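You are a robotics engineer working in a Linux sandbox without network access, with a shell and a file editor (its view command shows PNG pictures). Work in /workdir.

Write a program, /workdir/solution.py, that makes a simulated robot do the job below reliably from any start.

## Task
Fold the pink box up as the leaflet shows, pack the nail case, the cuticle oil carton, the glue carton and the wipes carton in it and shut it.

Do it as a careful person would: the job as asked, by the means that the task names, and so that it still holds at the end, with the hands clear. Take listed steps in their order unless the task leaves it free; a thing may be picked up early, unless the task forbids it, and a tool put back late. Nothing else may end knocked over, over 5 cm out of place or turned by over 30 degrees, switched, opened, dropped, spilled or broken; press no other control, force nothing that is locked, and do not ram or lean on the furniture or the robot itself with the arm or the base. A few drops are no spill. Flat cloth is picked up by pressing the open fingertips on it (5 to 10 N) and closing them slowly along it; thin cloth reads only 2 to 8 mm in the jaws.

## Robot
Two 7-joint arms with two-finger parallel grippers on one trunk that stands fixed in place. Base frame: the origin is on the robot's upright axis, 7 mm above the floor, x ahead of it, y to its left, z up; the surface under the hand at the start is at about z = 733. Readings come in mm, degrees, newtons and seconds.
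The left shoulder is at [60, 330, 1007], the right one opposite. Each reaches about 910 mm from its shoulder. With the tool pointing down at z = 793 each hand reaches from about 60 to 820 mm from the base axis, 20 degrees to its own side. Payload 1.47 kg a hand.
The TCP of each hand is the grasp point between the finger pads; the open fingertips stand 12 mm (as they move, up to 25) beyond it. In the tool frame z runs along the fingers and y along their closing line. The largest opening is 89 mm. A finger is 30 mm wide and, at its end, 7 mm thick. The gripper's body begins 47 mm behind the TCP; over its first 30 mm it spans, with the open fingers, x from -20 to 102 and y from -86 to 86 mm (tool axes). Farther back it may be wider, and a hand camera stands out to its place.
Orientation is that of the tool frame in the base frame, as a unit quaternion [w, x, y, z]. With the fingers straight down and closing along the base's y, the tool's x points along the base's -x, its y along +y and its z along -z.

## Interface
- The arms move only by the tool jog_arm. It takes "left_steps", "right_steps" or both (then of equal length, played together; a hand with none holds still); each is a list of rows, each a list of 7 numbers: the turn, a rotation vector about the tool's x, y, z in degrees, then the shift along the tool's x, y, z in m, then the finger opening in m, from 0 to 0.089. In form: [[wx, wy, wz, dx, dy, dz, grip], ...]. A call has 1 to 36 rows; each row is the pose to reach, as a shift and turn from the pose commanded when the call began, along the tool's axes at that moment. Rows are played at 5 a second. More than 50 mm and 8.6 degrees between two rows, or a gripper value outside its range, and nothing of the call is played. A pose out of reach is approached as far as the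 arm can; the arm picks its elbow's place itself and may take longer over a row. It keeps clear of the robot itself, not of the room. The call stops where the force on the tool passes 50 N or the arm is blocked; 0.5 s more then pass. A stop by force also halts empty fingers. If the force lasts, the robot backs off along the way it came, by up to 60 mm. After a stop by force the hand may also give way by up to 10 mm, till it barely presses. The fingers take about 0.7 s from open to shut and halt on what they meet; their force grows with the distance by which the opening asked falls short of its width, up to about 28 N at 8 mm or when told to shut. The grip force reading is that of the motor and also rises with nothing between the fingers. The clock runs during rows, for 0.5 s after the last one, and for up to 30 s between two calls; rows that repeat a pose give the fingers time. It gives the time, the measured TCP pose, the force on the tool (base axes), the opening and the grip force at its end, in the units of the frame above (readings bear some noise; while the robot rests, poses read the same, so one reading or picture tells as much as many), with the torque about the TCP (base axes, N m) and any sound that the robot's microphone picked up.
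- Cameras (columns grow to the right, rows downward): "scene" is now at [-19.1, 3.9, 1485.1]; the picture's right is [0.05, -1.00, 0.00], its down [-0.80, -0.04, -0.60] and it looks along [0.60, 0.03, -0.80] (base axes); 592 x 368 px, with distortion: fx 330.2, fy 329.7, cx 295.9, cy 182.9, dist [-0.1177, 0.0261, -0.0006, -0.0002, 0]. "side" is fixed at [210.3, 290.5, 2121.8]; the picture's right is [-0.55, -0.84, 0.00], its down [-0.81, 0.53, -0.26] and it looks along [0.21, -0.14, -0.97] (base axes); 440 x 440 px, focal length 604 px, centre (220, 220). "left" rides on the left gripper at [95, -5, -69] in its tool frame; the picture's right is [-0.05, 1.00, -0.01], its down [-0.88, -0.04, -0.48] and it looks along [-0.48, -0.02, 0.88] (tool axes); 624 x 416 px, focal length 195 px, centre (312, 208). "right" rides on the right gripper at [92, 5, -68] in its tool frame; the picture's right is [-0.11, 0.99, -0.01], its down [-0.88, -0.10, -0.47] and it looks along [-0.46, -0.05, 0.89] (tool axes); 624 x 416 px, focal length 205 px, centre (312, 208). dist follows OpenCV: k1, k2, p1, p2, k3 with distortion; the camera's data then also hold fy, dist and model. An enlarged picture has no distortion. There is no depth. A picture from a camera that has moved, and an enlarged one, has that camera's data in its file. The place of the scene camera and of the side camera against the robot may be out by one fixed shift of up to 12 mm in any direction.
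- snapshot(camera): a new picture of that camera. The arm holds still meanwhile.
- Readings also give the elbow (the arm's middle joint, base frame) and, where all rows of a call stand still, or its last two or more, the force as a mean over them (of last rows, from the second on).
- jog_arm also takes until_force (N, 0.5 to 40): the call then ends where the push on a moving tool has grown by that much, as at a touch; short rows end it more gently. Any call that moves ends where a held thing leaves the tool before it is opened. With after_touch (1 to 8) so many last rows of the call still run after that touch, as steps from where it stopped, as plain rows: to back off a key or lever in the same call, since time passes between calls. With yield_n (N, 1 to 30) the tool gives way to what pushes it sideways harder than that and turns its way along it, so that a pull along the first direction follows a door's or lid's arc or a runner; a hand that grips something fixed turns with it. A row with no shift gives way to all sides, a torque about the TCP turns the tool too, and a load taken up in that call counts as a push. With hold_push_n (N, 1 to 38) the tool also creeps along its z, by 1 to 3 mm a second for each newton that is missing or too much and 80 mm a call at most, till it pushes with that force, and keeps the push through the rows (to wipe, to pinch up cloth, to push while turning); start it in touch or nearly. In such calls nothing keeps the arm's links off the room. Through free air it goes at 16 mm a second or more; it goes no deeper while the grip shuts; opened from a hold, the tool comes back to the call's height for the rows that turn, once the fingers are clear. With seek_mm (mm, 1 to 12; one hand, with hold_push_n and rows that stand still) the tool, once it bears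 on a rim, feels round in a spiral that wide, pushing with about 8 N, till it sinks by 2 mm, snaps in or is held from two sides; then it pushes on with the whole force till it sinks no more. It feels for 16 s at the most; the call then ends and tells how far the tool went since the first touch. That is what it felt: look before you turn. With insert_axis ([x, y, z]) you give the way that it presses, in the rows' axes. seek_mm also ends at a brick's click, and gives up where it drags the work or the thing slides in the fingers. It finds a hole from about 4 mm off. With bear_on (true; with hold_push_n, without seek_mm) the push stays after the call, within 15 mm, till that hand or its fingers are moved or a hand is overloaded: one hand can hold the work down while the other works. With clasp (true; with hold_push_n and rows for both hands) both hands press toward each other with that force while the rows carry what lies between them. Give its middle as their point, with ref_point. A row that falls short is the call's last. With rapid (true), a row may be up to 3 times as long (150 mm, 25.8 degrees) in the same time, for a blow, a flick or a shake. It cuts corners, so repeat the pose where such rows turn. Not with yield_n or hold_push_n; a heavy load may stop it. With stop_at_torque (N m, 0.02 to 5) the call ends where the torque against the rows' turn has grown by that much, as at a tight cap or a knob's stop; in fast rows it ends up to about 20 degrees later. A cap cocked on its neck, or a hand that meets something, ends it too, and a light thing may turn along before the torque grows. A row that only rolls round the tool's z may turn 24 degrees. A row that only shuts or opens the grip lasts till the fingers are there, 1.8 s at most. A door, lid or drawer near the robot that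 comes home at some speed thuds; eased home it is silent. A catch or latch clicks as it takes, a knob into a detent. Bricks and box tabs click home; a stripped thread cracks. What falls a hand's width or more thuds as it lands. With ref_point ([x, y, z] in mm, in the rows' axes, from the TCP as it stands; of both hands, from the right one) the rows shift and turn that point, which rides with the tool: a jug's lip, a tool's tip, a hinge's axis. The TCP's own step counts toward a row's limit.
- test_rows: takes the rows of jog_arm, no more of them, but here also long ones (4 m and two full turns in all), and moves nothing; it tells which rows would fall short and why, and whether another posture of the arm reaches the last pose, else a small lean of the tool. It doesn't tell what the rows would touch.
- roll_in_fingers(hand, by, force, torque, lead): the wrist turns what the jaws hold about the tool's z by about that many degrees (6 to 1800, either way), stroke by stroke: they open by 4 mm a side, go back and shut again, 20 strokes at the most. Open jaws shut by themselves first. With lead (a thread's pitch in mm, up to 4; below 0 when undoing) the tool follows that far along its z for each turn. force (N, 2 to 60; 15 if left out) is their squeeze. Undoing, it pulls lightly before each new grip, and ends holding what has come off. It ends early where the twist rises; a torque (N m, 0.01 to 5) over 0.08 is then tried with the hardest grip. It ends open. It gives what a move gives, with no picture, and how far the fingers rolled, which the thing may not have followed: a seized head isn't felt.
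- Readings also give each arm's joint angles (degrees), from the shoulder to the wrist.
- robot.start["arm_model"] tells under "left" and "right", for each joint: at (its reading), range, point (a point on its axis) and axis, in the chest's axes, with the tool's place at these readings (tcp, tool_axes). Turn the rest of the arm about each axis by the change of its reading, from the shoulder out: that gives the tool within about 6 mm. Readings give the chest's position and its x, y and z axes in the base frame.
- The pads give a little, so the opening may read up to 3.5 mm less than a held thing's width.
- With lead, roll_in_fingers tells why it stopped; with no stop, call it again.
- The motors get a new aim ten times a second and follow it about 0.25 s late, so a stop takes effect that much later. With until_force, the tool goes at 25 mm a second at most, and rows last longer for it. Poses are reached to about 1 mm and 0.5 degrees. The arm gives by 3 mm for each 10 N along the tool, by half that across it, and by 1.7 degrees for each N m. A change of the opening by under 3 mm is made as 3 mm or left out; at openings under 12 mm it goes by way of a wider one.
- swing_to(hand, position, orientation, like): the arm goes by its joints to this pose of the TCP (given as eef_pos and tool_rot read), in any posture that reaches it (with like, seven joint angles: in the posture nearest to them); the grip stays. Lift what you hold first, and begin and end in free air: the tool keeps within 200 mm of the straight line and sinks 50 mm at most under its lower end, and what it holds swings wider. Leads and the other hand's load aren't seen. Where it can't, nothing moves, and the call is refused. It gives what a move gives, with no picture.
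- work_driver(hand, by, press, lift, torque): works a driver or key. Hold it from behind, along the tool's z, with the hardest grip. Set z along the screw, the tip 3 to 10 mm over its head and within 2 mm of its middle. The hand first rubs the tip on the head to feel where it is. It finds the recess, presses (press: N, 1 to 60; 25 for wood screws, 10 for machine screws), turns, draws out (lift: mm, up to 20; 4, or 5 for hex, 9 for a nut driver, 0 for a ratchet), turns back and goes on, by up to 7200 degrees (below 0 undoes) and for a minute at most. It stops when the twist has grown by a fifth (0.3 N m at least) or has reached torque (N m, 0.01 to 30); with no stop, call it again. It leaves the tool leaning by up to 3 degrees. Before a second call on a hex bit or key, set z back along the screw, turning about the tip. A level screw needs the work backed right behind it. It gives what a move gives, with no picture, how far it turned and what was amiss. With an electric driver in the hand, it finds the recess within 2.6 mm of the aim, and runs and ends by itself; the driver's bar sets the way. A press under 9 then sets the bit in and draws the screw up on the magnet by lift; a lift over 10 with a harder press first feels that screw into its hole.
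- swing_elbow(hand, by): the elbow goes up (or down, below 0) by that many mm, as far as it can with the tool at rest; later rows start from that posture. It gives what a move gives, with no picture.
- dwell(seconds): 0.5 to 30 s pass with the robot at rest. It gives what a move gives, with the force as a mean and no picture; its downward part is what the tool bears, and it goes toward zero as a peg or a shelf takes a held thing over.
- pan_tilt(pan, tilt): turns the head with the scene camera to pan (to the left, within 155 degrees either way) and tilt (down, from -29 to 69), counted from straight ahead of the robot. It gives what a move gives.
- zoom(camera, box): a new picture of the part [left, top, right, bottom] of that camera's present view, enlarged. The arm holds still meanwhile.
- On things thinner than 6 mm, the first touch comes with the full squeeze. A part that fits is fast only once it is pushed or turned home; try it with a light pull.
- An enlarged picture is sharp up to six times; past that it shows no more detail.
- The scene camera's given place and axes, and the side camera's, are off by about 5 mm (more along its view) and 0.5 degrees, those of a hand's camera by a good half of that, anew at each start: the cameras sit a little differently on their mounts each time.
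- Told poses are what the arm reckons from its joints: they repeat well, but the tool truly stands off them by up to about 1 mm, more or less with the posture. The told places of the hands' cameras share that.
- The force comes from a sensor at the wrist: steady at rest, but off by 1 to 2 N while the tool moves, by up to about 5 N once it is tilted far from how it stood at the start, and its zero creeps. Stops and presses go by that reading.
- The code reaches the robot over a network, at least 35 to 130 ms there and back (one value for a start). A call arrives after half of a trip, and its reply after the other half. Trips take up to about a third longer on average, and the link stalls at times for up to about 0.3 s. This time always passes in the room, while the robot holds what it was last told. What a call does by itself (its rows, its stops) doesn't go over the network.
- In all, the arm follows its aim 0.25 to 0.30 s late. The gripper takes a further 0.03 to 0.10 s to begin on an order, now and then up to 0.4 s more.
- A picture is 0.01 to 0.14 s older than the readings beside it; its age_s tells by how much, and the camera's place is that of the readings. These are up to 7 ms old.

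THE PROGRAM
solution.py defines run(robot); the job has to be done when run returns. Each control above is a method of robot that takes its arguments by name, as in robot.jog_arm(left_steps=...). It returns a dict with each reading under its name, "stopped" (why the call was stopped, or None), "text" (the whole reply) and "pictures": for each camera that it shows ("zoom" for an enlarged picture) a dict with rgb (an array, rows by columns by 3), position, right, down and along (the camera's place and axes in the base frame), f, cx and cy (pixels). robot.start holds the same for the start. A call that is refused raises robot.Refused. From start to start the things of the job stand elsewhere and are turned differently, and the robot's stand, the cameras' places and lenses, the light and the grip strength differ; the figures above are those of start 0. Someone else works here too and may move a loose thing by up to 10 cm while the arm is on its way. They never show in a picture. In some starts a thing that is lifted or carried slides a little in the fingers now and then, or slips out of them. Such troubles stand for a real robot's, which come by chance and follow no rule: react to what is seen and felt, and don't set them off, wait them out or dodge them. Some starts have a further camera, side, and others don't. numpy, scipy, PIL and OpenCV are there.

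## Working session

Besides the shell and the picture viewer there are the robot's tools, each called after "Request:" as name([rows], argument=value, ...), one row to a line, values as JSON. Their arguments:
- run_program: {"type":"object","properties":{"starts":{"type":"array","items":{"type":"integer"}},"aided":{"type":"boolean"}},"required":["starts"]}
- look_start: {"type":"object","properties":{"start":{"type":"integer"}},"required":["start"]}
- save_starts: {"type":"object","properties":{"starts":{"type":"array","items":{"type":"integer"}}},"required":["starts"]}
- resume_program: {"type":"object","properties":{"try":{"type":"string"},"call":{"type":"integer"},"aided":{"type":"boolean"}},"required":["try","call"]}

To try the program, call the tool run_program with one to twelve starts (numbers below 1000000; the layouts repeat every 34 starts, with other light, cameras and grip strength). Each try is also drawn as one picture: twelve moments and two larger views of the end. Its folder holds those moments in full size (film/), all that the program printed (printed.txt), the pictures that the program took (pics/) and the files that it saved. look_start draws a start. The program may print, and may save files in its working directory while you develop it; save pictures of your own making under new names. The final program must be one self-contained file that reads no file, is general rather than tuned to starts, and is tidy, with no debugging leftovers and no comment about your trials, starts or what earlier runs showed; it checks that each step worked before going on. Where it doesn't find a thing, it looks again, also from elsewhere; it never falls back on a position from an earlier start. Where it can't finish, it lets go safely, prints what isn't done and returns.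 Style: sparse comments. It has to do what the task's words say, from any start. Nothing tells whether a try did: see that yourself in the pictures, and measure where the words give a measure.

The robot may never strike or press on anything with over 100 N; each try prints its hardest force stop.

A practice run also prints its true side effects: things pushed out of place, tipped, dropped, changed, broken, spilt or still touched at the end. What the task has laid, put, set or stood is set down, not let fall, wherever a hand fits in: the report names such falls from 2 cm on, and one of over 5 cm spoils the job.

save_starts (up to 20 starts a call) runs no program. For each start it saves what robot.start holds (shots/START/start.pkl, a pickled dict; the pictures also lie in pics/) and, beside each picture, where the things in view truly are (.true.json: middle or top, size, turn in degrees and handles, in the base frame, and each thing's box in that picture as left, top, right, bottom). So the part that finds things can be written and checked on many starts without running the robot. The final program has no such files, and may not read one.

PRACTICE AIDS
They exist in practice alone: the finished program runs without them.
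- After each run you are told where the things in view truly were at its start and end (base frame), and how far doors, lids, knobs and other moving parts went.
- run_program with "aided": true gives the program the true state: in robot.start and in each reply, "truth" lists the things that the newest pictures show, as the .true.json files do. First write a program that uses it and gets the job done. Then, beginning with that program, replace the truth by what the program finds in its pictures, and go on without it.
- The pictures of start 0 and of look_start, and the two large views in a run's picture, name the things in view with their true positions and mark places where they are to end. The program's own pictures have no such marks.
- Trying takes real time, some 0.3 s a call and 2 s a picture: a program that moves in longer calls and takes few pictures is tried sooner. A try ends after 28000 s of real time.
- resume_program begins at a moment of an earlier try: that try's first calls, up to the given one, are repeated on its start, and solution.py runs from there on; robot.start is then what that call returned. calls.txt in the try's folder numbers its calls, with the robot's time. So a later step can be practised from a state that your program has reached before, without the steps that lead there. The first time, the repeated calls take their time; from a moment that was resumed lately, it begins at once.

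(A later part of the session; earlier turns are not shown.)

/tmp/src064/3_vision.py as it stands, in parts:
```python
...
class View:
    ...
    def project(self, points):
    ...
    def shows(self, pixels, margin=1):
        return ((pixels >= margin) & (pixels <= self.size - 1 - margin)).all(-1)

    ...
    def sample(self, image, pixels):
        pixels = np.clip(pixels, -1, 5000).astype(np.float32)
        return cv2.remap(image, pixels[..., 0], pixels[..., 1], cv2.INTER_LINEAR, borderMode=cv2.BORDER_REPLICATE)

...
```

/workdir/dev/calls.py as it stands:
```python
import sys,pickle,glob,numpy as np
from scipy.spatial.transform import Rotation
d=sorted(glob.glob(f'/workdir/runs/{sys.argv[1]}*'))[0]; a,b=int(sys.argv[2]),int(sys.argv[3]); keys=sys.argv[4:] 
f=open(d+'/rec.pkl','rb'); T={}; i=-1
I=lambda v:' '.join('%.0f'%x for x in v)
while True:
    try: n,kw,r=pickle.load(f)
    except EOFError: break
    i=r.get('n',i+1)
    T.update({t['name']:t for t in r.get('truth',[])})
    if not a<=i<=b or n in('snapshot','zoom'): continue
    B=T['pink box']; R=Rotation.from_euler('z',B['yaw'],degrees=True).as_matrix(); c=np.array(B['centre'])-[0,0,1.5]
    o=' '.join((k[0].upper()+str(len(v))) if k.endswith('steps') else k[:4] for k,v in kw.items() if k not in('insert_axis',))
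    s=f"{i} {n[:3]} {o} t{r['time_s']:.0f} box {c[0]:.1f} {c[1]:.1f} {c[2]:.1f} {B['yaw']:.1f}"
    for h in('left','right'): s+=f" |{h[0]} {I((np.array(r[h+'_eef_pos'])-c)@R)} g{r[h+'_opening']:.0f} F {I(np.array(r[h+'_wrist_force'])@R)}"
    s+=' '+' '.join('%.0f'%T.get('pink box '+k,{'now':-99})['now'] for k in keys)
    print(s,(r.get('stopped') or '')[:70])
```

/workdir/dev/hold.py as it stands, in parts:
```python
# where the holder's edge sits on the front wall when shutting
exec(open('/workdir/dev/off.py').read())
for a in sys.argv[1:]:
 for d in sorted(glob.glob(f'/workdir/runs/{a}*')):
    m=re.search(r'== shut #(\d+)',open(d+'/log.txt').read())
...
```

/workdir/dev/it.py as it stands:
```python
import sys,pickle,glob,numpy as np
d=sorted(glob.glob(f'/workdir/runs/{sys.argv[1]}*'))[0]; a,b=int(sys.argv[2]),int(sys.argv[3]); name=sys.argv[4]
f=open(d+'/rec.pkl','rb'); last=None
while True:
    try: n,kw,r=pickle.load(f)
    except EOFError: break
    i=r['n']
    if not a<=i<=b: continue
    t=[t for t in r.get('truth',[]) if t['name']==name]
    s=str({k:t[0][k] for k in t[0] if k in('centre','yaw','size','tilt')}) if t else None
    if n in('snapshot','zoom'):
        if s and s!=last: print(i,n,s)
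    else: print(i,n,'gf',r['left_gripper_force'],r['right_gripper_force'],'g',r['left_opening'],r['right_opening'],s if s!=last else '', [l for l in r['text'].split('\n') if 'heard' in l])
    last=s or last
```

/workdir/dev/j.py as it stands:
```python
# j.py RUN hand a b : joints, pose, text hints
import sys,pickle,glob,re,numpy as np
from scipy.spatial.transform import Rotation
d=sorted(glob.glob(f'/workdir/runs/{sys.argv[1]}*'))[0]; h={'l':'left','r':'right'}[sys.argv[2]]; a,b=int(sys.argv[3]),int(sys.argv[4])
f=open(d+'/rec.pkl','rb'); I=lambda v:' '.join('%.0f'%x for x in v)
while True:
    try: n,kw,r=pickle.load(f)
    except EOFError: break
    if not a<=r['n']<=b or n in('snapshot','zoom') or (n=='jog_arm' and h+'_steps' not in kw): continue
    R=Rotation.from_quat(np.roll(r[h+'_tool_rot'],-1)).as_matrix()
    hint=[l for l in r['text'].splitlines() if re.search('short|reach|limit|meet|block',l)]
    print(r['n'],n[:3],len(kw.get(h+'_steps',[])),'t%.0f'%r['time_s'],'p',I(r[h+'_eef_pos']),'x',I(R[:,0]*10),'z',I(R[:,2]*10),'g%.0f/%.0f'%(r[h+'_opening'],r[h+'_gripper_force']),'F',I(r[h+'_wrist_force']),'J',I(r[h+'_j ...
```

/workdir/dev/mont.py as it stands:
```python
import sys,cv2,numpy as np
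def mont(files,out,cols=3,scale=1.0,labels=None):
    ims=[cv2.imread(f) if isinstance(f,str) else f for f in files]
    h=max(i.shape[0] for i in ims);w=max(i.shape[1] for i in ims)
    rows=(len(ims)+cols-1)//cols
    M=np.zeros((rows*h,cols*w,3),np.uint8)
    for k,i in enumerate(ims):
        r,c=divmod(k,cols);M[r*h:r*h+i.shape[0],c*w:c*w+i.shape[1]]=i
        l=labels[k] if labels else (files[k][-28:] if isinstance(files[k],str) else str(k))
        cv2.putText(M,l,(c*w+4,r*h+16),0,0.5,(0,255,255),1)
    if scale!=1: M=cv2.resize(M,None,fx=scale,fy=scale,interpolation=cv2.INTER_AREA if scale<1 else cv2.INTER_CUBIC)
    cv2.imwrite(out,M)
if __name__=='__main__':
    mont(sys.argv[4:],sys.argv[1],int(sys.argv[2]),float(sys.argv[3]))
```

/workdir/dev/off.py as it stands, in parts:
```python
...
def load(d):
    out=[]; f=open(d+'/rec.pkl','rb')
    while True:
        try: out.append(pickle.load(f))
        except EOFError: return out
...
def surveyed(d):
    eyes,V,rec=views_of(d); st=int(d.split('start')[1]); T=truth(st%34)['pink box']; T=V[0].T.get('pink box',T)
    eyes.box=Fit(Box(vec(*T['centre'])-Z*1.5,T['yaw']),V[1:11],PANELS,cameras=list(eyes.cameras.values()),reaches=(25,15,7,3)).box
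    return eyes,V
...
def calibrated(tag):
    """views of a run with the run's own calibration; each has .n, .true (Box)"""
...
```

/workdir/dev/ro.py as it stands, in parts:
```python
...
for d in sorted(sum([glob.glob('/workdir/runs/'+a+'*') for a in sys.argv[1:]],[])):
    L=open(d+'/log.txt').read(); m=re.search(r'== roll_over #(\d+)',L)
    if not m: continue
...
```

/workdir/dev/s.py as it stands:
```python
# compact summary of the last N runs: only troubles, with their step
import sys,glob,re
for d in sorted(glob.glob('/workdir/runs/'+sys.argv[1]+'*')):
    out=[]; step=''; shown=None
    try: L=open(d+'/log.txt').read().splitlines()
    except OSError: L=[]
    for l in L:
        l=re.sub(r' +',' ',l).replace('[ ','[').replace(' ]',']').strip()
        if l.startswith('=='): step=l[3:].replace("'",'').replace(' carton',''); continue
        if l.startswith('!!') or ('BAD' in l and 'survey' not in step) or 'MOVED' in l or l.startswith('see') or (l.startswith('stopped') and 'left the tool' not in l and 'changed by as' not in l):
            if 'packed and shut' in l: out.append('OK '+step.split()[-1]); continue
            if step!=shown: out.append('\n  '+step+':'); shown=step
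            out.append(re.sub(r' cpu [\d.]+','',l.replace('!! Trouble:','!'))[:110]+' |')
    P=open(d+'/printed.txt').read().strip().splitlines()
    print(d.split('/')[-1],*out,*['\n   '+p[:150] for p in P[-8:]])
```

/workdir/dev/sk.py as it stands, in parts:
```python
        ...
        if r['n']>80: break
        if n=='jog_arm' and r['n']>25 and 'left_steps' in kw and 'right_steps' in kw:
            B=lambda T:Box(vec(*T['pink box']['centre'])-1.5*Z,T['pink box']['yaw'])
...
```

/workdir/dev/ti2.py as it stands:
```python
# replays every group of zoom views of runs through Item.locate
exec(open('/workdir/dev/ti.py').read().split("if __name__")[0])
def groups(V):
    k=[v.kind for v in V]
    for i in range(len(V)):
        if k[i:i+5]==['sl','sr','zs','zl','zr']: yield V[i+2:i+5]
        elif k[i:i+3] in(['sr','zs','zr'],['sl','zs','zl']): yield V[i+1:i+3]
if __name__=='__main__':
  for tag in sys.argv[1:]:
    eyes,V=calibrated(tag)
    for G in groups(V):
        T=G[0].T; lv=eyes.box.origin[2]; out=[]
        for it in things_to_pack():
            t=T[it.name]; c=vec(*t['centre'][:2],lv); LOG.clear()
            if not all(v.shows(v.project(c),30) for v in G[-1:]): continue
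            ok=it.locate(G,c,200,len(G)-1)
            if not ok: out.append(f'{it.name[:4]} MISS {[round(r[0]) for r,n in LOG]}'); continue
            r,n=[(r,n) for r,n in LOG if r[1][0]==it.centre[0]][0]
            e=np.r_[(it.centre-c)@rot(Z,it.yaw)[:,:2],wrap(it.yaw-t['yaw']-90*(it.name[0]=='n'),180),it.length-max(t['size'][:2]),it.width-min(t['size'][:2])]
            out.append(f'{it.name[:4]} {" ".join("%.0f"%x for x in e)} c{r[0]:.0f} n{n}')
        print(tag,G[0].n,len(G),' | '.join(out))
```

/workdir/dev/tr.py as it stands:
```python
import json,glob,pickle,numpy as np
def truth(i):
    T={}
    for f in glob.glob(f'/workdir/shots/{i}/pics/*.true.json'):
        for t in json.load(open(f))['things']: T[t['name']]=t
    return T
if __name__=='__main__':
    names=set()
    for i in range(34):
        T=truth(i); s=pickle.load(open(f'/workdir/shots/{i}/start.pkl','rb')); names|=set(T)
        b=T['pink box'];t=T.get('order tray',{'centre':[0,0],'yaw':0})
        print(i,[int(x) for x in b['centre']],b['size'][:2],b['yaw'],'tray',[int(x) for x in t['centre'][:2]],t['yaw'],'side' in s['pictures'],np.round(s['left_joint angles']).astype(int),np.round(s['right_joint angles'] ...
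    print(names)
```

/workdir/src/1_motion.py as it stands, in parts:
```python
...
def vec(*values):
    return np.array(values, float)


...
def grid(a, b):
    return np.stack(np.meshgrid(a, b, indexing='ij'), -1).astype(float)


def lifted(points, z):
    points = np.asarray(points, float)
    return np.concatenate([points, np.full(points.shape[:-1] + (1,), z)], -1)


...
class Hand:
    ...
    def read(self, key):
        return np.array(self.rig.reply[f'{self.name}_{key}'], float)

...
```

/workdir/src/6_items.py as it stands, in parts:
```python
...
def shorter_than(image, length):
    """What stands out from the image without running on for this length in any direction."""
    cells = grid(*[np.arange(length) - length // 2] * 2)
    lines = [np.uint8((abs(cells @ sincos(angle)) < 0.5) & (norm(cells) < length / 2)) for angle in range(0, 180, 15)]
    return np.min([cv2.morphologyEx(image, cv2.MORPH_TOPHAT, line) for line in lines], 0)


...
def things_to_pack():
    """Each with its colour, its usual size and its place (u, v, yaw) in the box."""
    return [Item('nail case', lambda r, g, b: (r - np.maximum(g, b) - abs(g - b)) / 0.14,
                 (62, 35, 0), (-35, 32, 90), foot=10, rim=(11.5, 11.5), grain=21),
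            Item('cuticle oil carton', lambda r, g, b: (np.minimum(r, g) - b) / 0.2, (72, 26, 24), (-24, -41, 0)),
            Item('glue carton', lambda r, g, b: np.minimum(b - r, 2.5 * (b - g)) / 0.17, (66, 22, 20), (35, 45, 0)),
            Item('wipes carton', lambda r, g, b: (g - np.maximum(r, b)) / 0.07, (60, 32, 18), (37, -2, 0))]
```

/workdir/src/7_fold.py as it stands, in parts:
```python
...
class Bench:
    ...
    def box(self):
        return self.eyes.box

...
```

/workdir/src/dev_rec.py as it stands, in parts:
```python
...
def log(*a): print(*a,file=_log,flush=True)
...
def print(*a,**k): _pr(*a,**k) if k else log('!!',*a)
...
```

```bash
cd /workdir; ls -d runs/072*; for s in 62 68 70 92 93 95; do echo == $s; ls runs/072_start$s 2>&1 | head -5; tail -3 runs/072_start$s/log.txt 2>&1 | cut -c1-150; done; python3 dev/s.py 072; free -m; ps aux --sort=-%mem | head -4 | cut -c1-160; df -h /workdir /tmp | tail -2
```

```text
runs/072_start45
runs/072_start62
runs/072_start64
runs/072_start65
runs/072_start66
runs/072_start67
runs/072_start68
runs/072_start69
runs/072_start70
runs/072_start92
runs/072_start93
runs/072_start95
== 62
log.txt
pics
printed.txt
rec.pkl
solution.py
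  stopped: stopped in row 15 (right hand): the force on the tool changed by as much as was asked; the commanded pose now lies on the row's line, as fa
 see#360 wipe [ 0.6  0.6  0.7 -7.6 -0.2]
== shut #360 t580 476 151 14
== 68
log.txt
pics
printed.txt
rec.pkl
solution.py
== shut #391 t587 522 104 5
== park #423 t638
!! The box is folded, packed and shut.
== 70
log.txt
pics
printed.txt
rec.pkl
solution.py
 see#346 wipe [-19.4   9.1   0.8   2.   -0.2]
  stopped: stopped in row 14 (right hand): the force on the tool changed by as much as was asked; the commanded pose now lies on the row's line, as fa
== shut #370 t586 530 139 9
== 92
log.txt
pics
printed.txt
rec.pkl
solution.py
== pack['wipes carton'] #394 t592
  stopped: stopped in row 15 (right hand): the force on the tool changed by as much as was asked; the commanded pose now lies on the row's line, as fa
== shut #418 t621 488 224 -4
== 93
log.txt
pics
printed.txt
rec.pkl
solution.py
== pack['wipes carton'] #374 t581
  stopped: stopped in row 14 (left hand): the force on the tool changed by as much as was asked; the commanded pose now lies on the row's line, as far
== shut #397 t606 512 278 -9
== 95
log.txt
pics
printed.txt
rec.pkl
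solution.py
== pack['wipes carton'] #362 t578
  stopped: stopped in row 15 (right hand): the force on the tool changed by as much as was asked; the commanded pose now lies on the row's line, as fa
== shut #385 t602 485 154 -8
072_start45 OK t626
072_start62 
  pack[wipes] #337 t554: see#360 wipe [0.6 0.6 0.7 -7.6 -0.2] |
072_start64 OK t598
072_start65 OK t606
072_start66 OK t628
072_start67 
  roll_over #152 t263: ! it stands at 84 degrees | ! it stands at 84 degrees | OK t675
072_start68 
  pack[glue] #316 t512: ! the glue carton is not between the fingers | OK t638
072_start69 OK t613
072_start70 
  pack[wipes] #339 t556: see#346 wipe [-19.4 9.1 0.8 2. -0.2] |
072_start92 
  pack[nail case] #280 t477: ! the nail case is not where it was expected | ! the nail case is not where it was expected | see#331 nail [2.1 -0.3 3. -3.8 -2.9] |
072_start93 
  draw_near #272 t460: look#284 MOVED [0.3 0.9 -0.2] 0.5 moved 55 sup 0.62 | 
  pack[nail case] #284 t478: look#305 BAD [0.3 -3.7 -0.2] 0.0 moved 13 sup 0.45 BW=30/34 LID=2/-2 | look#313 BAD [0.3 -3.5 -0.2] 0.0 moved 0 sup 0.45 |
072_start95 
  slide #25 t26 507 244 -152: look#48 MOVED [0.2 -0.3 -0.5] -0.0 moved 36 sup 0.83 |
               total        used        free      shared  buff/cache   available
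Mem:            3984         382        2904          13         950        3602
Swap:              0           0           0
USER       PID %CPU %MEM    VSZ   RSS TTY      STAT START   TIME COMMAND
root         1  0.4  0.3  66124 13832 ?        S<Ll 12:11   2:05 /process_api --firecracker-init --addr 0.0.0.0:2024 --max-ws-buffer-size 32768 --block-local-co
agent    11249  0.0  0.1   7112  4236 ?        R    20:18   0:00 ps aux --sort=-%mem
/dev/vda        252G   14G   68G  17% /
/dev/vda        252G   14G   68G  17% /
```

```bash
cd /workdir && for d in runs/072*; do echo $d $(stat -c %y $d/rec.pkl | cut -c12-19) $(stat -c %y $d/printed.txt | cut -c12-19) $(stat -c %y $d/film.png 2>/dev/null | cut -c12-19) $(ls $d/pics | tail -1) $(du -sm $d | cut -f1)MB "$(head -c 300 $d/printed.txt)"; done; dmesg 2>/dev/null | tail -5; for d in runs/071_start4*; do echo $d $(stat -c %y $d/solution.py | cut -c12-19) $(stat -c %y $d/rec.pkl | cut -c12-19); done
```

```text
runs/072_start45 20:17:13 20:02:04 00:00:00 440_right.png 211MB 
runs/072_start62 20:18:11 20:03:33 411_right.png 207MB 
runs/072_start64 20:17:26 20:03:30 00:00:00 429_right.png 202MB 
runs/072_start65 20:17:14 20:02:47 00:00:00 434_right.png 208MB 
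runs/072_start66 20:17:11 20:02:04 00:00:00 441_right.png 204MB 
runs/072_start67 20:17:45 20:02:03 00:00:00 476_right.png 217MB 
runs/072_start68 20:17:53 20:02:47 466_right.png 219MB 
runs/072_start69 20:17:27 20:02:46 00:00:00 438_right.png 205MB 
runs/072_start70 20:18:02 20:03:33 420_right.png 212MB 
runs/072_start92 20:18:10 20:02:46 469_right.png 250MB 
runs/072_start93 20:18:10 20:03:23 447_right.png 218MB 
runs/072_start95 20:18:07 20:02:04 435_right.png 214MB 
runs/071_start40 19:20:56 19:36:00
runs/071_start42 19:20:57 19:36:19
runs/071_start44 19:21:45 19:37:28
runs/071_start46 19:20:14 19:37:37
runs/071_start49 19:20:12 19:36:22
```

```bash
cd /workdir; python3 dev/it.py 072_start68 316 335 'glue carton' | grep centre; python3 dev/it.py 072_start70 339 352 'wipes carton' | grep centre; python3 dev/it.py 072_start92 268 340 'nail case' | grep centre; python3 dev/calls.py 072_start93 272 313 | cut -c1-150; for d in runs/07[012]*; do python3 - $d <<'E'
import sys,pickle,re
f=open(sys.argv[1]+'/rec.pkl','rb'); out=[]
while True:
    try: n,kw,r=pickle.load(f)
    except Exception: break
    out+=[f"{r['n']}:{x[7:30]}" for x in re.findall('heard:.*',r['text'])]
print(sys.argv[1][5:],*out)
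E
done
```

```text
316 zoom {'centre': [634.0, -155.0, 747.0], 'size': [67.0, 22.0, 19.0], 'yaw': -172.0, 'tilt': 0}
324 jog_arm gf 0.1 0.1 g 25.0 33.9 {'centre': [634.0, -215.0, 747.0], 'size': [67.0, 22.0, 19.0], 'yaw': -170.0, 'tilt': 0} []
325 jog_arm gf 0.1 0.0 g 25.0 33.9 {'centre': [634.0, -253.0, 747.0], 'size': [67.0, 22.0, 19.0], 'yaw': -169.0, 'tilt': 0} []
339 zoom {'centre': [614.0, -223.0, 748.0], 'size': [57.0, 31.0, 19.0], 'yaw': -103.0, 'tilt': 0}
343 jog_arm gf 0.0 0.0 g 24.8 47.2 {'centre': [638.0, -191.0, 748.0], 'size': [57.0, 31.0, 19.0], 'yaw': -103.0, 'tilt': 0} []
344 snapshot {'centre': [646.0, -182.0, 748.0], 'size': [57.0, 31.0, 19.0], 'yaw': -103.0, 'tilt': 0}
345 zoom {'centre': [647.0, -181.0, 748.0], 'size': [57.0, 31.0, 19.0], 'yaw': -103.0, 'tilt': 0}
346 zoom {'centre': [659.0, -165.0, 748.0], 'size': [57.0, 31.0, 19.0], 'yaw': -103.0, 'tilt': 0}
268 snapshot {'centre': [707.0, -89.0, 746.0], 'size': [55.0, 81.0, 18.0], 'yaw': 88.0, 'tilt': 0}
334 jog_arm gf 0.0 17.7 g 48.9 56.0 {'centre': [707.0, -88.0, 746.0], 'size': [55.0, 81.0, 18.0], 'yaw': 89.0, 'tilt': 0} []
335 jog_arm gf 0.0 17.6 g 48.9 56.0 {'centre': [707.0, -89.0, 808.0], 'size': [55.0, 81.0, 18.0], 'yaw': 89.0, 'tilt': 0} []
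336 jog_arm gf 0.0 17.6 g 48.9 56.0 {'centre': [457.0, 261.0, 809.0], 'size': [55.0, 81.0, 18.0], 'yaw': 174.0, 'tilt': 0} []
337 zoom {'centre': [456.0, 261.0, 809.0], 'size': [55.0, 81.0, 18.0], 'yaw': 174.0, 'tilt': 0}
340 jog_arm gf 0.1 17.9 g 48.9 56.0 {'centre': [457.0, 261.0, 782.0], 'size': [55.0, 81.0, 18.0], 'yaw': 174.0, 'tilt': 0} []
273 jog L5 t465 box 534.0 323.0 731.5 -1.0 |l -16 195 398 g25 F 0 -2 0 |r 33 -492 398 g0 F -0 -0 1  
274 jog R15 t469 box 534.0 323.0 731.5 -1.0 |l -17 195 399 g25 F 1 -1 -0 |r -7 -85 95 g40 F -0 -0 -0  
278 jog R29 t474 box 536.0 346.0 731.5 -1.0 |l -18 172 399 g25 F 0 -1 0 |r -12 -143 54 g6 F -0 0 0  stopped in row 12 (right hand): the held thing lef
279 jog R18 t478 box 530.0 269.0 731.5 -1.0 |l -13 249 399 g25 F 0 -1 0 |r -12 -141 124 g40 F -0 -0 0  
288 jog R17 t484 box 530.0 269.0 731.5 -1.0 |l -13 250 399 g25 F 1 -1 0 |r 2 -689 399 g40 F -0 -1 0  
289 jog L18 t488 box 530.0 269.0 731.5 -1.0 |l 165 -212 85 g69 F -0 -0 -0 |r 2 -689 399 g40 F -0 -0 0  
293 jog L3 t490 box 530.0 269.0 731.5 -1.0 |l 165 -212 62 g66 F 0 -0 0 |r 2 -689 399 g40 F -0 -0 0  
294 jog L8 unti t492 box 530.0 269.0 731.5 -1.0 |l 166 -212 30 g66 F 0 -0 0 |r 2 -689 399 g40 F -0 -0 0  
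295 jog L2 t493 box 530.0 269.0 731.5 -1.0 |l 166 -212 30 g55 F -0 -1 -0 |r 2 -689 399 g40 F -0 -0 0  
296 jog L2 t495 box 530.0 269.0 731.5 -1.0 |l 165 -211 30 g55 F 0 -0 0 |r 2 -689 399 g40 F -0 -0 0  
297 jog L6 t497 box 530.0 269.0 731.5 -1.0 |l 165 -211 92 g55 F 0 0 -1 |r 2 -689 399 g40 F -0 -0 1  
298 jog L13 t500 box 517.0 273.0 731.5 -7.0 |l -25 26 92 g55 F -0 -1 -0 |r 87 -687 399 g40 F -0 -1 0  
306 jog L1 t504 box 517.0 273.0 731.5 -7.0 |l -34 28 92 g55 F 0 -0 -0 |r 87 -687 399 g40 F -0 -0 0  
070_start41 199:click, click
070_start47 179:click, click
070_start48 184:click, click
070_start50 167:click, click
070_start53 167:click, click
070_start55 175:click, click
070_start56 198:click, click
070_start63 165:click, click
071_start40 161:click, click
071_start42 160:click, click
071_start44 169:click, click
071_start46 169:click, click
071_start49 177:click, click
071_start51 179:click, click
071_start52 171:click, click
071_start54 169:click, click
071_start57 168:click, click
071_start60 168:click, click
071_start77 195:click, click
071_start90 186:click, click
072_start45 168:click, click
072_start62 167:click, click
072_start64 166:click, click
072_start65 166:click, click
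072_start66 169:click, click
072_start67 158:click, click
072_start68 169:click, click
072_start69 175:click, click
072_start70 168:click, click
072_start92 180:click, click
072_start93
072_start95 200:click, click
```

```bash
cd /workdir && sed -n '/== front_wall/,/== raise_lid/p' runs/072_start93/log.txt | cut -c1-160; K="'front wall' 'wall top' 'inner wall' 'left side' 'right side' 'left front ear' 'right front ear'"; eval python3 dev/calls.py 072_start93 150 200 $K | cut -c1-170 | sed 's/box [0-9.]* [0-9.]* [0-9.]* //'; eval python3 dev/calls.py 072_start93 274 298 $K | cut -c1-170 | sed 's/box [0-9.]* [0-9.]* [0-9.]* //' | sed -n '1,3p;$p'; python3 dev/j.py 072_start93 r 170 196;  python3 dev/j.py 072_start93 r 274 279
```

```text
== front_wall #140 t226
 look#161 [-0.2  1.  -0.2] 0.4 moved 2 sup 0.83 cpu 0.8 FW=15/14 WT=5/12 IW=5/0
 look#167 [-0.3  1.1 -0.2] 0.3 moved 0 sup 0.87 cpu 0.4 FW=50/50 WT=38/43 IW=8/2
== roll_over #167 t272
 look#182 [-0.5  1.2 -0.2] 0.1 moved 1 sup 0.65 cpu 0.7 FW=89/90 WT=59/70 IW=93/108
== raise_lid #182 t307 532 323 0
150 jog L3 hold bear t240 -1.0 |l -0 53 26 g0 F -4 0 25 |r 14 -189 110 g0 F 0 0 0 0 -0 0 89 88 91 92 
151 jog R5 t242 -1.0 |l -0 53 26 g0 F -4 0 25 |r -3 -154 75 g89 F 0 -0 0 0 -0 0 89 88 91 92 
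152 jog R5 t243 -1.0 |l -0 53 26 g0 F -4 0 25 |r -3 -154 19 g89 F 0 0 -0 0 -0 0 89 88 91 92 
153 jog R3 t245 -1.0 |l -0 53 26 g0 F -4 0 25 |r -3 -154 15 g89 F 0 0 2 0 -0 0 89 88 91 92 
154 jog R3 t246 -1.0 |l -0 53 26 g0 F -4 0 24 |r -2 -149 14 g89 F -0 -4 4 0 -0 0 89 88 91 92 
155 jog R2 t247 -1.0 |l -0 53 26 g0 F -4 1 25 |r -2 -149 14 g89 F -1 -8 4 0 -0 0 89 88 91 92 
156 jog R19 t251 -1.0 |l -1 52 26 g0 F -3 1 24 |r -1 -148 25 g89 F -2 -8 0 3 5 5 89 88 91 92 
157 jog R17 t255 -1.0 |l -0 53 26 g0 F -2 2 23 |r 0 -97 92 g89 F 1 -3 2 36 33 14 89 88 91 92 
158 jog R6 t257 -1.0 |l -0 53 26 g0 F -2 1 24 |r 1 -162 107 g89 F 0 -0 -0 14 12 0 89 88 91 92 
162 jog R35 t266 -1.0 |l -0 53 26 g0 F -2 2 24 |r -12 -54 82 g0 F 1 1 3 90 77 12 89 88 91 92 
163 dwe seco t269 -1.0 |l -0 53 26 g0 F -2 2 23 |r -12 -54 81 g0 F 1 1 3 90 79 11 89 88 91 91 
164 jog R12 t272 -1.0 |l -0 53 26 g0 F -2 1 24 |r 1 -174 120 g0 F 1 -0 0 50 43 2 89 88 91 91 
168 jog R16 t277 -1.0 |l -0 53 26 g0 F -2 1 24 |r -0 -63 73 g89 F 1 -3 -2 90 43 2 89 88 91 91 
169 jog R27 t283 -1.0 |l 0 53 26 g0 F -3 1 24 |r -7 -74 38 g47 F 3 -1 2 84 76 56 90 90 89 89 
170 jog R2 t284 0.0 |l -0 52 26 g0 F -2 7 27 |r -8 -87 33 g11 F -1 -14 0 90 69 109 90 89 90 90 
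171 jog R7 t286 -1.0 |l -1 52 26 g0 F -2 1 24 |r -6 -89 33 g9 F 3 7 -0 90 70 110 90 89 90 90 
172 jog R9 t289 -1.0 |l -1 52 26 g0 F -3 1 24 |r -8 -88 90 g29 F 0 -0 -1 90 70 109 90 89 90 90 
173 jog R4 t290 -1.0 |l -1 52 26 g0 F -2 1 24 |r -8 -86 89 g0 F 1 0 -0 90 70 109 90 89 90 90 
174 jog R14 t294 -1.0 |l -1 52 26 g0 F -2 1 24 |r -8 -86 108 g0 F 0 0 0 90 70 109 90 89 90 90 
175 jog R4 t296 -1.0 |l -0 52 26 g0 F -2 0 24 |r -48 -86 87 g0 F 0 -0 -0 90 70 109 90 89 90 90 
176 jog R15 t299 -1.0 |l -0 52 26 g0 F -3 0 24 |r -48 -86 107 g0 F 0 -0 -0 90 70 108 90 89 90 90 
177 jog R5 t301 -1.0 |l -0 52 26 g0 F -2 1 24 |r 33 -86 90 g0 F -0 -0 0 90 70 108 90 89 90 90 
178 jog R17 t305 -1.0 |l -0 52 26 g0 F -2 0 24 |r 33 -85 109 g0 F 0 -0 -0 90 70 108 90 89 90 90 
179 jog R4 t307 -1.0 |l -0 52 26 g0 F -2 0 24 |r 1 -169 149 g0 F 0 -1 -0 90 70 108 90 89 90 90 
183 jog L4 t309 -1.0 |l 0 51 36 g0 F -0 -1 1 |r 1 -169 149 g0 F 0 -1 -0 52 48 64 90 89 90 89 
184 jog L12 t312 -1.0 |l -1 250 261 g89 F 0 -0 0 |r 1 -169 149 g0 F 0 -0 -0 52 48 64 90 89 90 89 
188 jog R9 t315 -1.0 |l -2 251 260 g89 F 0 -0 0 |r -7 29 57 g0 F 1 -0 -0 52 48 64 90 89 90 89 
192 jog R11 t318 -1.0 |l -2 251 261 g89 F 0 -0 0 |r -7 29 27 g0 F 1 -0 8 52 48 64 90 89 90 89 
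193 jog R5 t320 -1.0 |l -2 250 261 g89 F 0 -0 0 |r -7 28 26 g0 F -3 -7 26 52 48 64 90 89 90 89 
194 jog R3 hold bear t321 -1.0 |l -2 250 261 g89 F 0 -0 0 |r -7 28 26 g0 F -4 -8 28 52 48 64 90 89 90 89 
195 jog L8 t323 -1.0 |l -4 314 76 g89 F 0 -0 0 |r -7 29 26 g0 F -4 -8 28 52 48 64 90 89 90 89 
196 jog L5 t325 -1.0 |l -5 314 19 g89 F -0 -0 0 |r -7 29 26 g0 F -3 -7 27 52 48 64 90 89 90 89 
197 jog L3 t326 -1.0 |l -5 313 14 g89 F 0 -0 0 |r -6 28 26 g0 F -3 -7 28 52 48 64 90 89 90 89 
198 jog L1 t326 -1.0 |l -5 313 14 g89 F -0 -1 2 |r -6 28 26 g0 F -3 -6 27 52 48 64 90 89 90 89 
199 jog L1 t327 -1.0 |l -5 314 13 g89 F -1 -1 4 |r -6 28 26 g0 F -3 -6 27 52 48 64 90 89 90 89 
200 jog L3 t328 -1.0 |l -6 309 14 g89 F 1 4 2 |r -7 28 26 g0 F -3 -6 27 52 48 64 90 89 90 89 
274 jog R15 t469 -1.0 |l -17 195 399 g25 F 1 -1 -0 |r -7 -85 95 g40 F -0 -0 -0 51 48 63 90 89 90 89 
278 jog R29 t474 -1.0 |l -18 172 399 g25 F 0 -1 0 |r -12 -143 54 g6 F -0 0 0 9 32 53 90 89 87 86 stopped in row 12 (right hand): the held thing left
279 jog R18 t478 -1.0 |l -13 249 399 g25 F 0 -1 0 |r -12 -141 124 g40 F -0 -0 0 16 37 51 90 89 87 86 
298 jog L13 t500 -7.0 |l -25 26 92 g55 F -0 -1 -0 |r 87 -687 399 g40 F -0 -1 0 16 37 53 90 89 87 86 
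170 jog 2 t284 p 526 237 764 x 9 -0 3 z 3 -0 -9 g11/22 F -1 -14 0 J 53 62 2 60 -23 50 69 
171 jog 7 t286 p 526 234 764 x 10 -0 3 z 3 -0 -10 g9/28 F 3 7 -0 J 52 61 4 60 -22 51 67 
172 jog 9 t289 p 524 234 822 x 10 -0 3 z 3 -0 -10 g29/0 F 0 -0 -1 J 51 57 5 58 -20 58 64 
173 jog 4 t290 p 524 236 820 x 10 -0 3 z 3 -0 -10 g0/21 F 1 0 -0 J 52 57 5 58 -20 57 64 
174 jog 14 t294 p 524 236 840 x 10 -0 3 z 3 -0 -10 g0/22 F 0 0 0 J 52 56 5 57 -20 60 63 
175 jog 4 t296 p 483 237 818 x 10 -0 1 z 1 -0 -10 g0/22 F 0 -0 -0 J 50 56 9 58 -14 63 61 
176 jog 15 t299 p 484 237 838 x 10 -0 1 z 1 -0 -10 g0/21 F 0 -0 -0 J 50 55 9 56 -14 66 61 
177 jog 5 t301 p 564 236 822 x 9 -0 4 z 4 -0 -9 g0/21 F -0 -0 0 J 54 59 -2 57 -26 51 68 
178 jog 17 t305 p 564 236 841 x 9 -0 4 z 4 -0 -9 g0/22 F 0 -0 -0 J 54 58 -2 56 -25 53 67 
179 jog 4 t307 p 531 153 880 x 10 -0 0 z -0 -0 -10 g0/22 F 0 -1 -0 J 39 48 12 62 -10 71 51 
188 jog 9 t315 p 527 351 789 x 10 -2 2 z 3 6 -8 g0/22 F 0 -0 -0 J 48 68 12 59 -8 16 62 
192 jog 11 t318 p 527 351 758 x 10 -2 2 z 3 6 -8 g0/21 F 1 -0 8 J 48 72 12 57 -8 13 61 
193 jog 5 t320 p 527 350 757 x 10 -2 2 z 3 6 -8 g0/21 F -3 -7 26 J 48 72 12 59 -8 10 60 
194 jog 3 t321 p 527 350 757 x 10 -2 2 z 3 6 -8 g0/21 F -4 -8 28 J 48 72 13 59 -8 10 60 
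274 jog 15 t469 p 525 238 826 x 10 -0 3 z 3 -0 -10 g40/0 F -0 -0 -0 J 49 57 11 57 -27 59 68 
278 jog 29 t474 p 522 203 785 x 10 -0 3 z 3 -0 -10 g6/0 F -0 0 0 J 46 53 10 72 -29 48 70 
279 jog 18 t478 p 516 128 856 x 10 -0 3 z 3 -0 -10 g40/0 F -0 -0 0 J 39 34 11 93 -27 46 66 
```

```bash
cd /workdir && cat > dev/click.py <<'E'
exec(open('/workdir/dev/off.py').read())
for a in sys.argv[1:]:
 for d in sorted(glob.glob(f'/workdir/runs/{a}*')):
    s=open(d+'/log.txt').read(); m=re.search(r'== roll_over #(\d+)',s); e=re.search(r'== raise_lid #(\d+)',s)
    if not m: continue
    f=open(d+'/rec.pkl','rb'); T={}; out=[]
    while True:
        try: n,kw,r=pickle.load(f)
        except Exception: break
        T.update({t['name']:t for t in r.get('truth',[])})
        if e and r['n']>int(e.group(1)): break
        if 'right_steps' not in kw or r['n']<=int(m.group(1))+1: continue
        A=[T['pink box '+k]['now'] for k in('front wall','wall top','inner wall')]
        s='g%.0f %.0f/%.1f'%(r['right_opening'],A[1],sum(A)-270)+'*'*''.join(re.findall('heard:.*',r['text'])).count('click')
        if not out or out[-1]!=s: out.append(s)
        if '*' in s: break
    print(os.path.basename(d).replace('start',''),' | '.join(out))
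E
python3 dev/click.py 070 071 072 | cut -c1-260
```

```text
070_41 g54 87/-87.2 | g54 87/-86.8 | g54 90/-86.5 | g54 93/-86.5 | g54 92/-86.6 | g54 92/-86.5 | g74 53/-150.9 | g86 53/-157.1 | g86 53/-162.3 | g89 53/-124.1 | g33 98/-34.4 | g20 86/-17.5 | g16 76/-11.6 | g9 71/0.1 | g29 79/-1.5 | g0 79/-1.5 | g0 81/-1.5**
070_47 g35 96/-34.0 | g9 70/0.4 | g29 76/-1.5 | g0 76/-1.5 | g0 81/-1.5**
070_48 g35 97/-33.9 | g20 80/-14.4 | g9 71/0.0 | g29 75/-1.5 | g0 75/-1.6 | g0 81/-1.4**
070_50 g32 97/-31.0 | g9 71/0.3 | g29 76/-1.5 | g0 77/-1.4 | g0 82/-1.5**
070_53 g35 97/-35.1 | g35 97/-34.2 | g13 70/-5.6 | g9 70/0.0 | g29 76/-1.5 | g0 76/-1.5 | g0 81/-1.5**
070_55 g35 96/-33.9 | g19 78/-13.2 | g9 70/0.1 | g29 75/-1.5 | g0 76/-1.5 | g0 81/-1.4**
070_56 g54 91/-79.4 | g53 92/-77.2 | g53 94/-75.1 | g52 93/-70.9 | g26 78/-23.0 | g9 71/0.1 | g29 74/-1.4 | g41 75/-1.5 | g41 75/-1.6 | g0 76/-1.5 | g0 81/-1.4**
070_63 g34 97/-33.2 | g9 71/0.5 | g29 76/-1.5 | g0 77/-1.4 | g0 81/-1.4**
071_40 g37 95/-37.1 | g21 85/-16.9 | g9 71/0.0 | g30 76/-1.5 | g0 76/-1.5 | g0 83/-1.5**
071_42 g34 97/-32.3 | g12 69/-2.9 | g9 71/0.0 | g29 74/-1.6 | g0 75/-1.5 | g0 81/-1.5**
071_44 g34 97/-32.9 | g19 79/-13.8 | g9 71/0.1 | g29 76/-1.5 | g0 76/-1.5 | g0 82/-1.4**
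071_46 g33 97/-31.2 | g10 72/0.5 | g29 75/-1.5 | g0 76/-1.5 | g0 81/-1.4**
071_49 g36 97/-36.2 | g19 79/-13.9 | g9 71/0.1 | g29 75/-1.5 | g0 76/-1.5 | g0 81/-1.4**
071_51 g35 97/-34.3 | g18 77/-12.7 | g9 71/0.0 | g29 75/-1.6 | g0 75/-1.6 | g0 81/-1.5**
071_52 g37 80/-37.8 | g20 78/-13.5 | g9 71/0.0 | g30 74/-1.5 | g0 74/-1.5 | g0 81/-1.4**
071_54 g34 97/-33.5 | g9 71/0.3 | g29 75/-1.6 | g0 76/-1.5 | g0 80/-1.5**
071_57 g34 97/-32.4 | g18 77/-12.1 | g9 70/0.1 | g29 76/-1.5 | g0 76/-1.4 | g0 81/-1.4**
071_60 g34 97/-34.1 | g20 81/-14.8 | g9 71/0.0 | g30 76/-1.5 | g0 76/-1.5 | g0 81/-1.4**
071_77 g53 92/-75.5 | g40 60/-43.9 | g9 70/0.5 | g29 74/-1.5 | g41 74/-1.5 | g0 74/-1.5 | g0 81/-1.5**
071_90 g53 92/-76.4 | g44 77/-49.9 | g26 79/-20.9 | g10 71/0.1 | g30 73/-1.5 | g42 73/-1.6 | g42 73/-1.5 | g42 73/-1.6 | g0 73/-1.5 | g0 81/-1.4**
072_45 g35 97/-34.8 | g9 70/0.4 | g29 76/-1.5 | g0 76/-1.5 | g0 82/-1.5**
072_62 g34 97/-33.4 | g9 71/0.5 | g29 76/-1.5 | g0 76/-1.5 | g0 80/-1.5**
072_64 g32 97/-30.1 | g9 71/0.2 | g29 76/-1.5 | g0 77/-1.5 | g0 81/-1.5**
072_65 g32 92/-30.3 | g9 71/0.1 | g30 75/-1.5 | g0 75/-1.5 | g0 81/-1.4**
072_66 g39 96/-41.6 | g23 88/-19.0 | g10 71/0.0 | g29 76/-1.5 | g0 76/-1.5 | g0 81/-1.5**
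072_67 g34 97/-33.2 | g9 70/0.4 | g29 76/-1.5 | g0 76/-1.5 | g0 82/-1.4**
072_68 g35 97/-34.9 | g10 71/0.4 | g30 76/-1.5 | g0 76/-1.6 | g0 81/-1.4**
072_69 g35 97/-35.4 | g20 83/-15.8 | g9 71/0.0 | g30 76/-1.5 | g0 76/-1.5 | g0 81/-1.5**
072_70 g33 96/-31.3 | g9 71/0.3 | g30 76/-1.5 | g0 76/-1.5 | g0 81/-1.4**
072_92 g49 89/-61.6 | g24 84/-17.3 | g9 71/0.0 | g30 74/-1.5 | g0 74/-1.5 | g0 81/-1.5**
072_93 g47 76/-54.7 | g11 69/-1.7 | g9 70/0.1 | g29 70/-1.7 | g0 70/-1.8 | g0 70/-1.9 | g0 70/-2.0 | g0 70/-2.1 | g0 70/-2.4
072_95 g34 97/-32.6 | g19 78/-13.4 | g9 70/0.1 | g29 75/-1.6 | g0 76/-1.6 | g0 81/-1.5**
```

```bash
cd /workdir && python3 dev/ti3.py n 072; cat > dev/mask.py <<'E'
# mask.py RUN item-index n n ...
exec(open('/workdir/dev/ti.py').read().split("if __name__")[0])
eyes,V=calibrated(sys.argv[1]); self=it=things_to_pack()[int(sys.argv[2])]
rows=[]
for n in map(int,sys.argv[3:]):
    view=[v for v in V if v.n==n][0]; span=90; around=vec(*view.T[it.name]['centre'][:2],eyes.box.origin[2])
    steps = np.arange(-span, span, self.CELL)
    pixels = view.project(around + lifted(grid(steps, steps), 0))
    t0 = self.tint(*np.moveaxis(np.log(view.sample(view.colour, pixels) + 0.05), -1, 0)) * view.shows(pixels)
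    tint = shorter_than(ndimage.grey_opening(np.float32(t0.clip(0)), 3), self.grain)
    mask = np.uint8(tint > np.maximum(1, 0.4 * ndimage.maximum_filter(tint, 55)))
    g=lambda a:cv2.cvtColor(np.uint8(np.clip(a,0,255)),cv2.COLOR_GRAY2BGR)
    print(n,view.kind,t0.max(),tint.max())
    rows.append(np.vstack([cv2.resize(view.data['rgb'][...,::-1],(288,192),interpolation=cv2.INTER_AREA)]+[cv2.resize(x,None,fx=2,fy=2) for x in (np.uint8(view.sample(view.rgb,pixels))[...,::-1],g(mask*255))]))
cv2.imwrite('/workdir/v/a.png',np.hstack(rows))
E
python3 dev/calls.py 072_start92 280 332 | cut -c1-140; python3 dev/mask.py 072_start92 0 287 288 330 331
```

```text
nail tray 2 12/14 [ 0.5  0.1  0.1 -0.5 -0.4  3.3] [0.6 1.1 1.2 1.4 1.8 2.2] maxcost 10 false []
     072_start92 309 None
     072_start92 331 None
nail tray 3 28/28 [ 0.5  0.4  0.  -1.1 -1.   2.6] [0.9 0.9 0.4 1.3 1.5 1. ] maxcost 5 false []
nail box 2 23/23 [ 0.   0.5 -0.2 -0.2  0.3  2.6] [0.7 0.8 0.7 1.  1.  1. ] maxcost 6 false []
nail box 3 1/1 [-0.3  0.1  0.1 -0.6 -1.4  1.6] [0. 0. 0. 0. 0. 0.] maxcost 2 false []
284 jog R11 t481 box 489.0 224.0 733.5 -4.0 |l 11 298 397 g25 F 0 -0 0 |r 240 -297 84 g69 F 0 0 0  
288 jog L2 t483 box 489.0 224.0 733.5 -4.0 |l 12 298 397 g37 F 0 0 0 |r 240 -297 84 g69 F 0 0 0  
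289 jog R2 t485 box 489.0 224.0 733.5 -4.0 |l 12 298 397 g37 F 0 0 0 |r 240 -297 84 g81 F 0 0 0  
290 jog R4 t486 box 489.0 224.0 733.5 -4.0 |l 12 298 397 g37 F 0 0 0 |r 240 -297 137 g81 F 0 0 -0  
291 jog L9 R9 t489 box 489.0 224.0 733.5 -4.0 |l 19 58 396 g37 F 0 0 -0 |r 52 -441 395 g81 F 0 -0 0  
305 jog L7 t494 box 489.0 224.0 733.5 -4.0 |l 11 296 397 g37 F -0 0 -0 |r 52 -441 396 g81 F 0 -0 0  
306 jog R12 t498 box 489.0 224.0 733.5 -4.0 |l 11 296 397 g37 F 0 0 0 |r 239 -297 84 g69 F 0 0 0  
310 jog L2 t500 box 489.0 224.0 733.5 -4.0 |l 12 296 397 g49 F 0 0 0 |r 239 -297 84 g69 F 0 -0 0  
311 jog R2 t502 box 489.0 224.0 733.5 -4.0 |l 12 296 397 g49 F -0 0 0 |r 240 -296 84 g81 F 0 -0 0  
312 jog R4 t504 box 489.0 224.0 733.5 -4.0 |l 12 296 397 g49 F 0 0 -0 |r 239 -296 138 g81 F 0 0 -0  
313 jog L11 R11 t506 box 489.0 224.0 733.5 -4.0 |l -29 4 396 g49 F 0 0 -0 |r 5 -495 396 g81 F 0 0 -0  
327 jog L8 t512 box 489.0 224.0 733.5 -4.0 |l 11 297 398 g49 F 0 0 -0 |r 6 -495 396 g81 F 0 -0 0  
328 jog R13 t516 box 489.0 224.0 733.5 -4.0 |l 11 297 398 g49 F -0 0 -0 |r 239 -298 85 g68 F 0 -0 0  
332 jog R3 t517 box 489.0 224.0 733.5 -4.0 |l 11 297 398 g49 F -0 0 -0 |r 238 -297 61 g64 F 0 -0 0  
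287 zr 2.0422003 1.6395228Traceback (most recent call last):
  File "/workdir/dev/mask.py", line 6, in <module>
    view=[v for v in V if v.n==n][0]; span=90; around=vec(*view.T[it.name]['centre'][:2],eyes.box.origin[2])
         ~~~~~~~~~~~~~~~~~~~~~~~~^^^
IndexError: list index out of range
```

View /workdir/v/a.png

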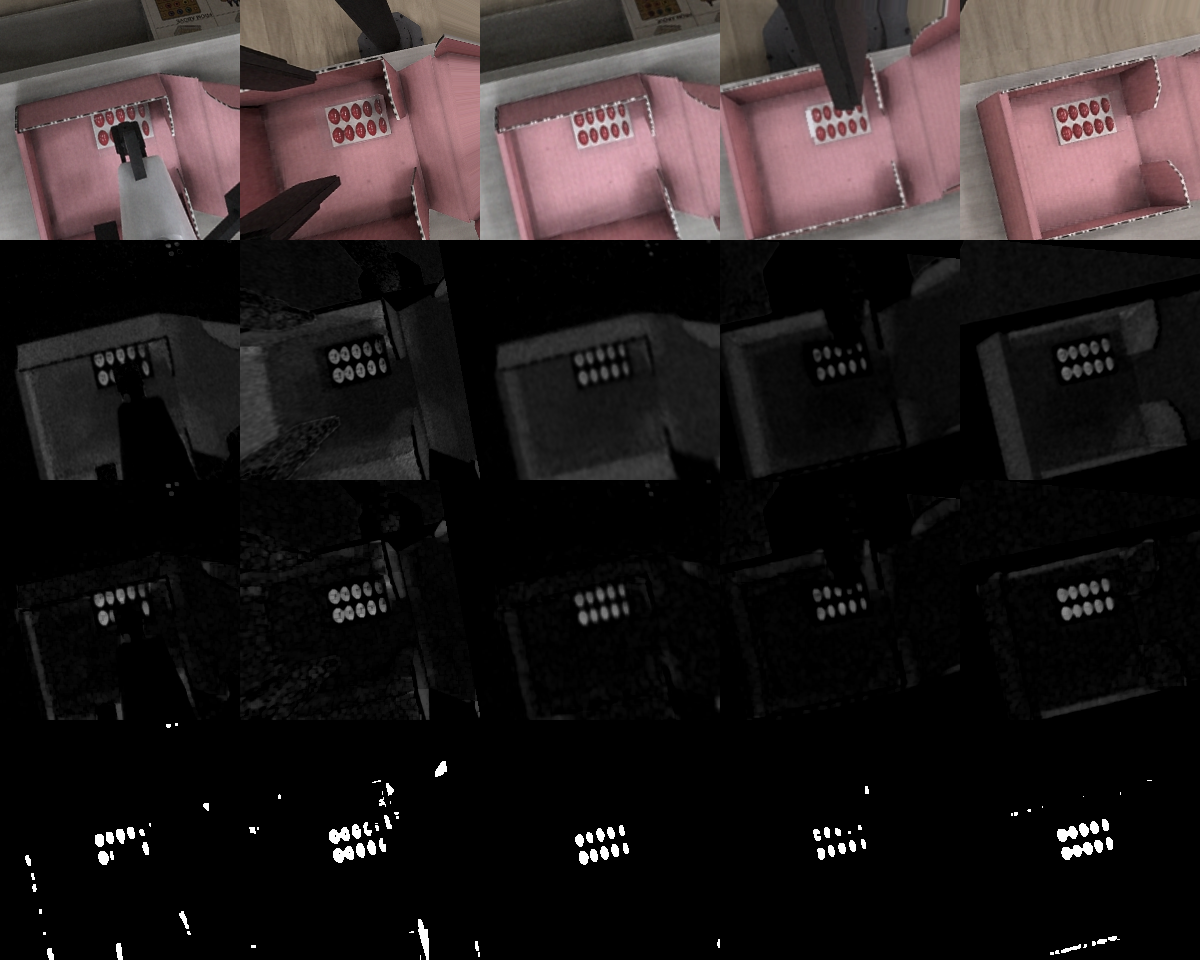

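```bash
cd /workdir && python3 dev/mask.py 072_start92 0 286 287 331 && python3 -c "
import cv2; a=cv2.imread('/workdir/v/a.png'); cv2.imwrite('/workdir/v/m92.png',a)"
```

```text
286 zs 3.291019 2.6527252
287 zr 2.0422003 1.6395228
331 zr 2.004975 1.5260675
```

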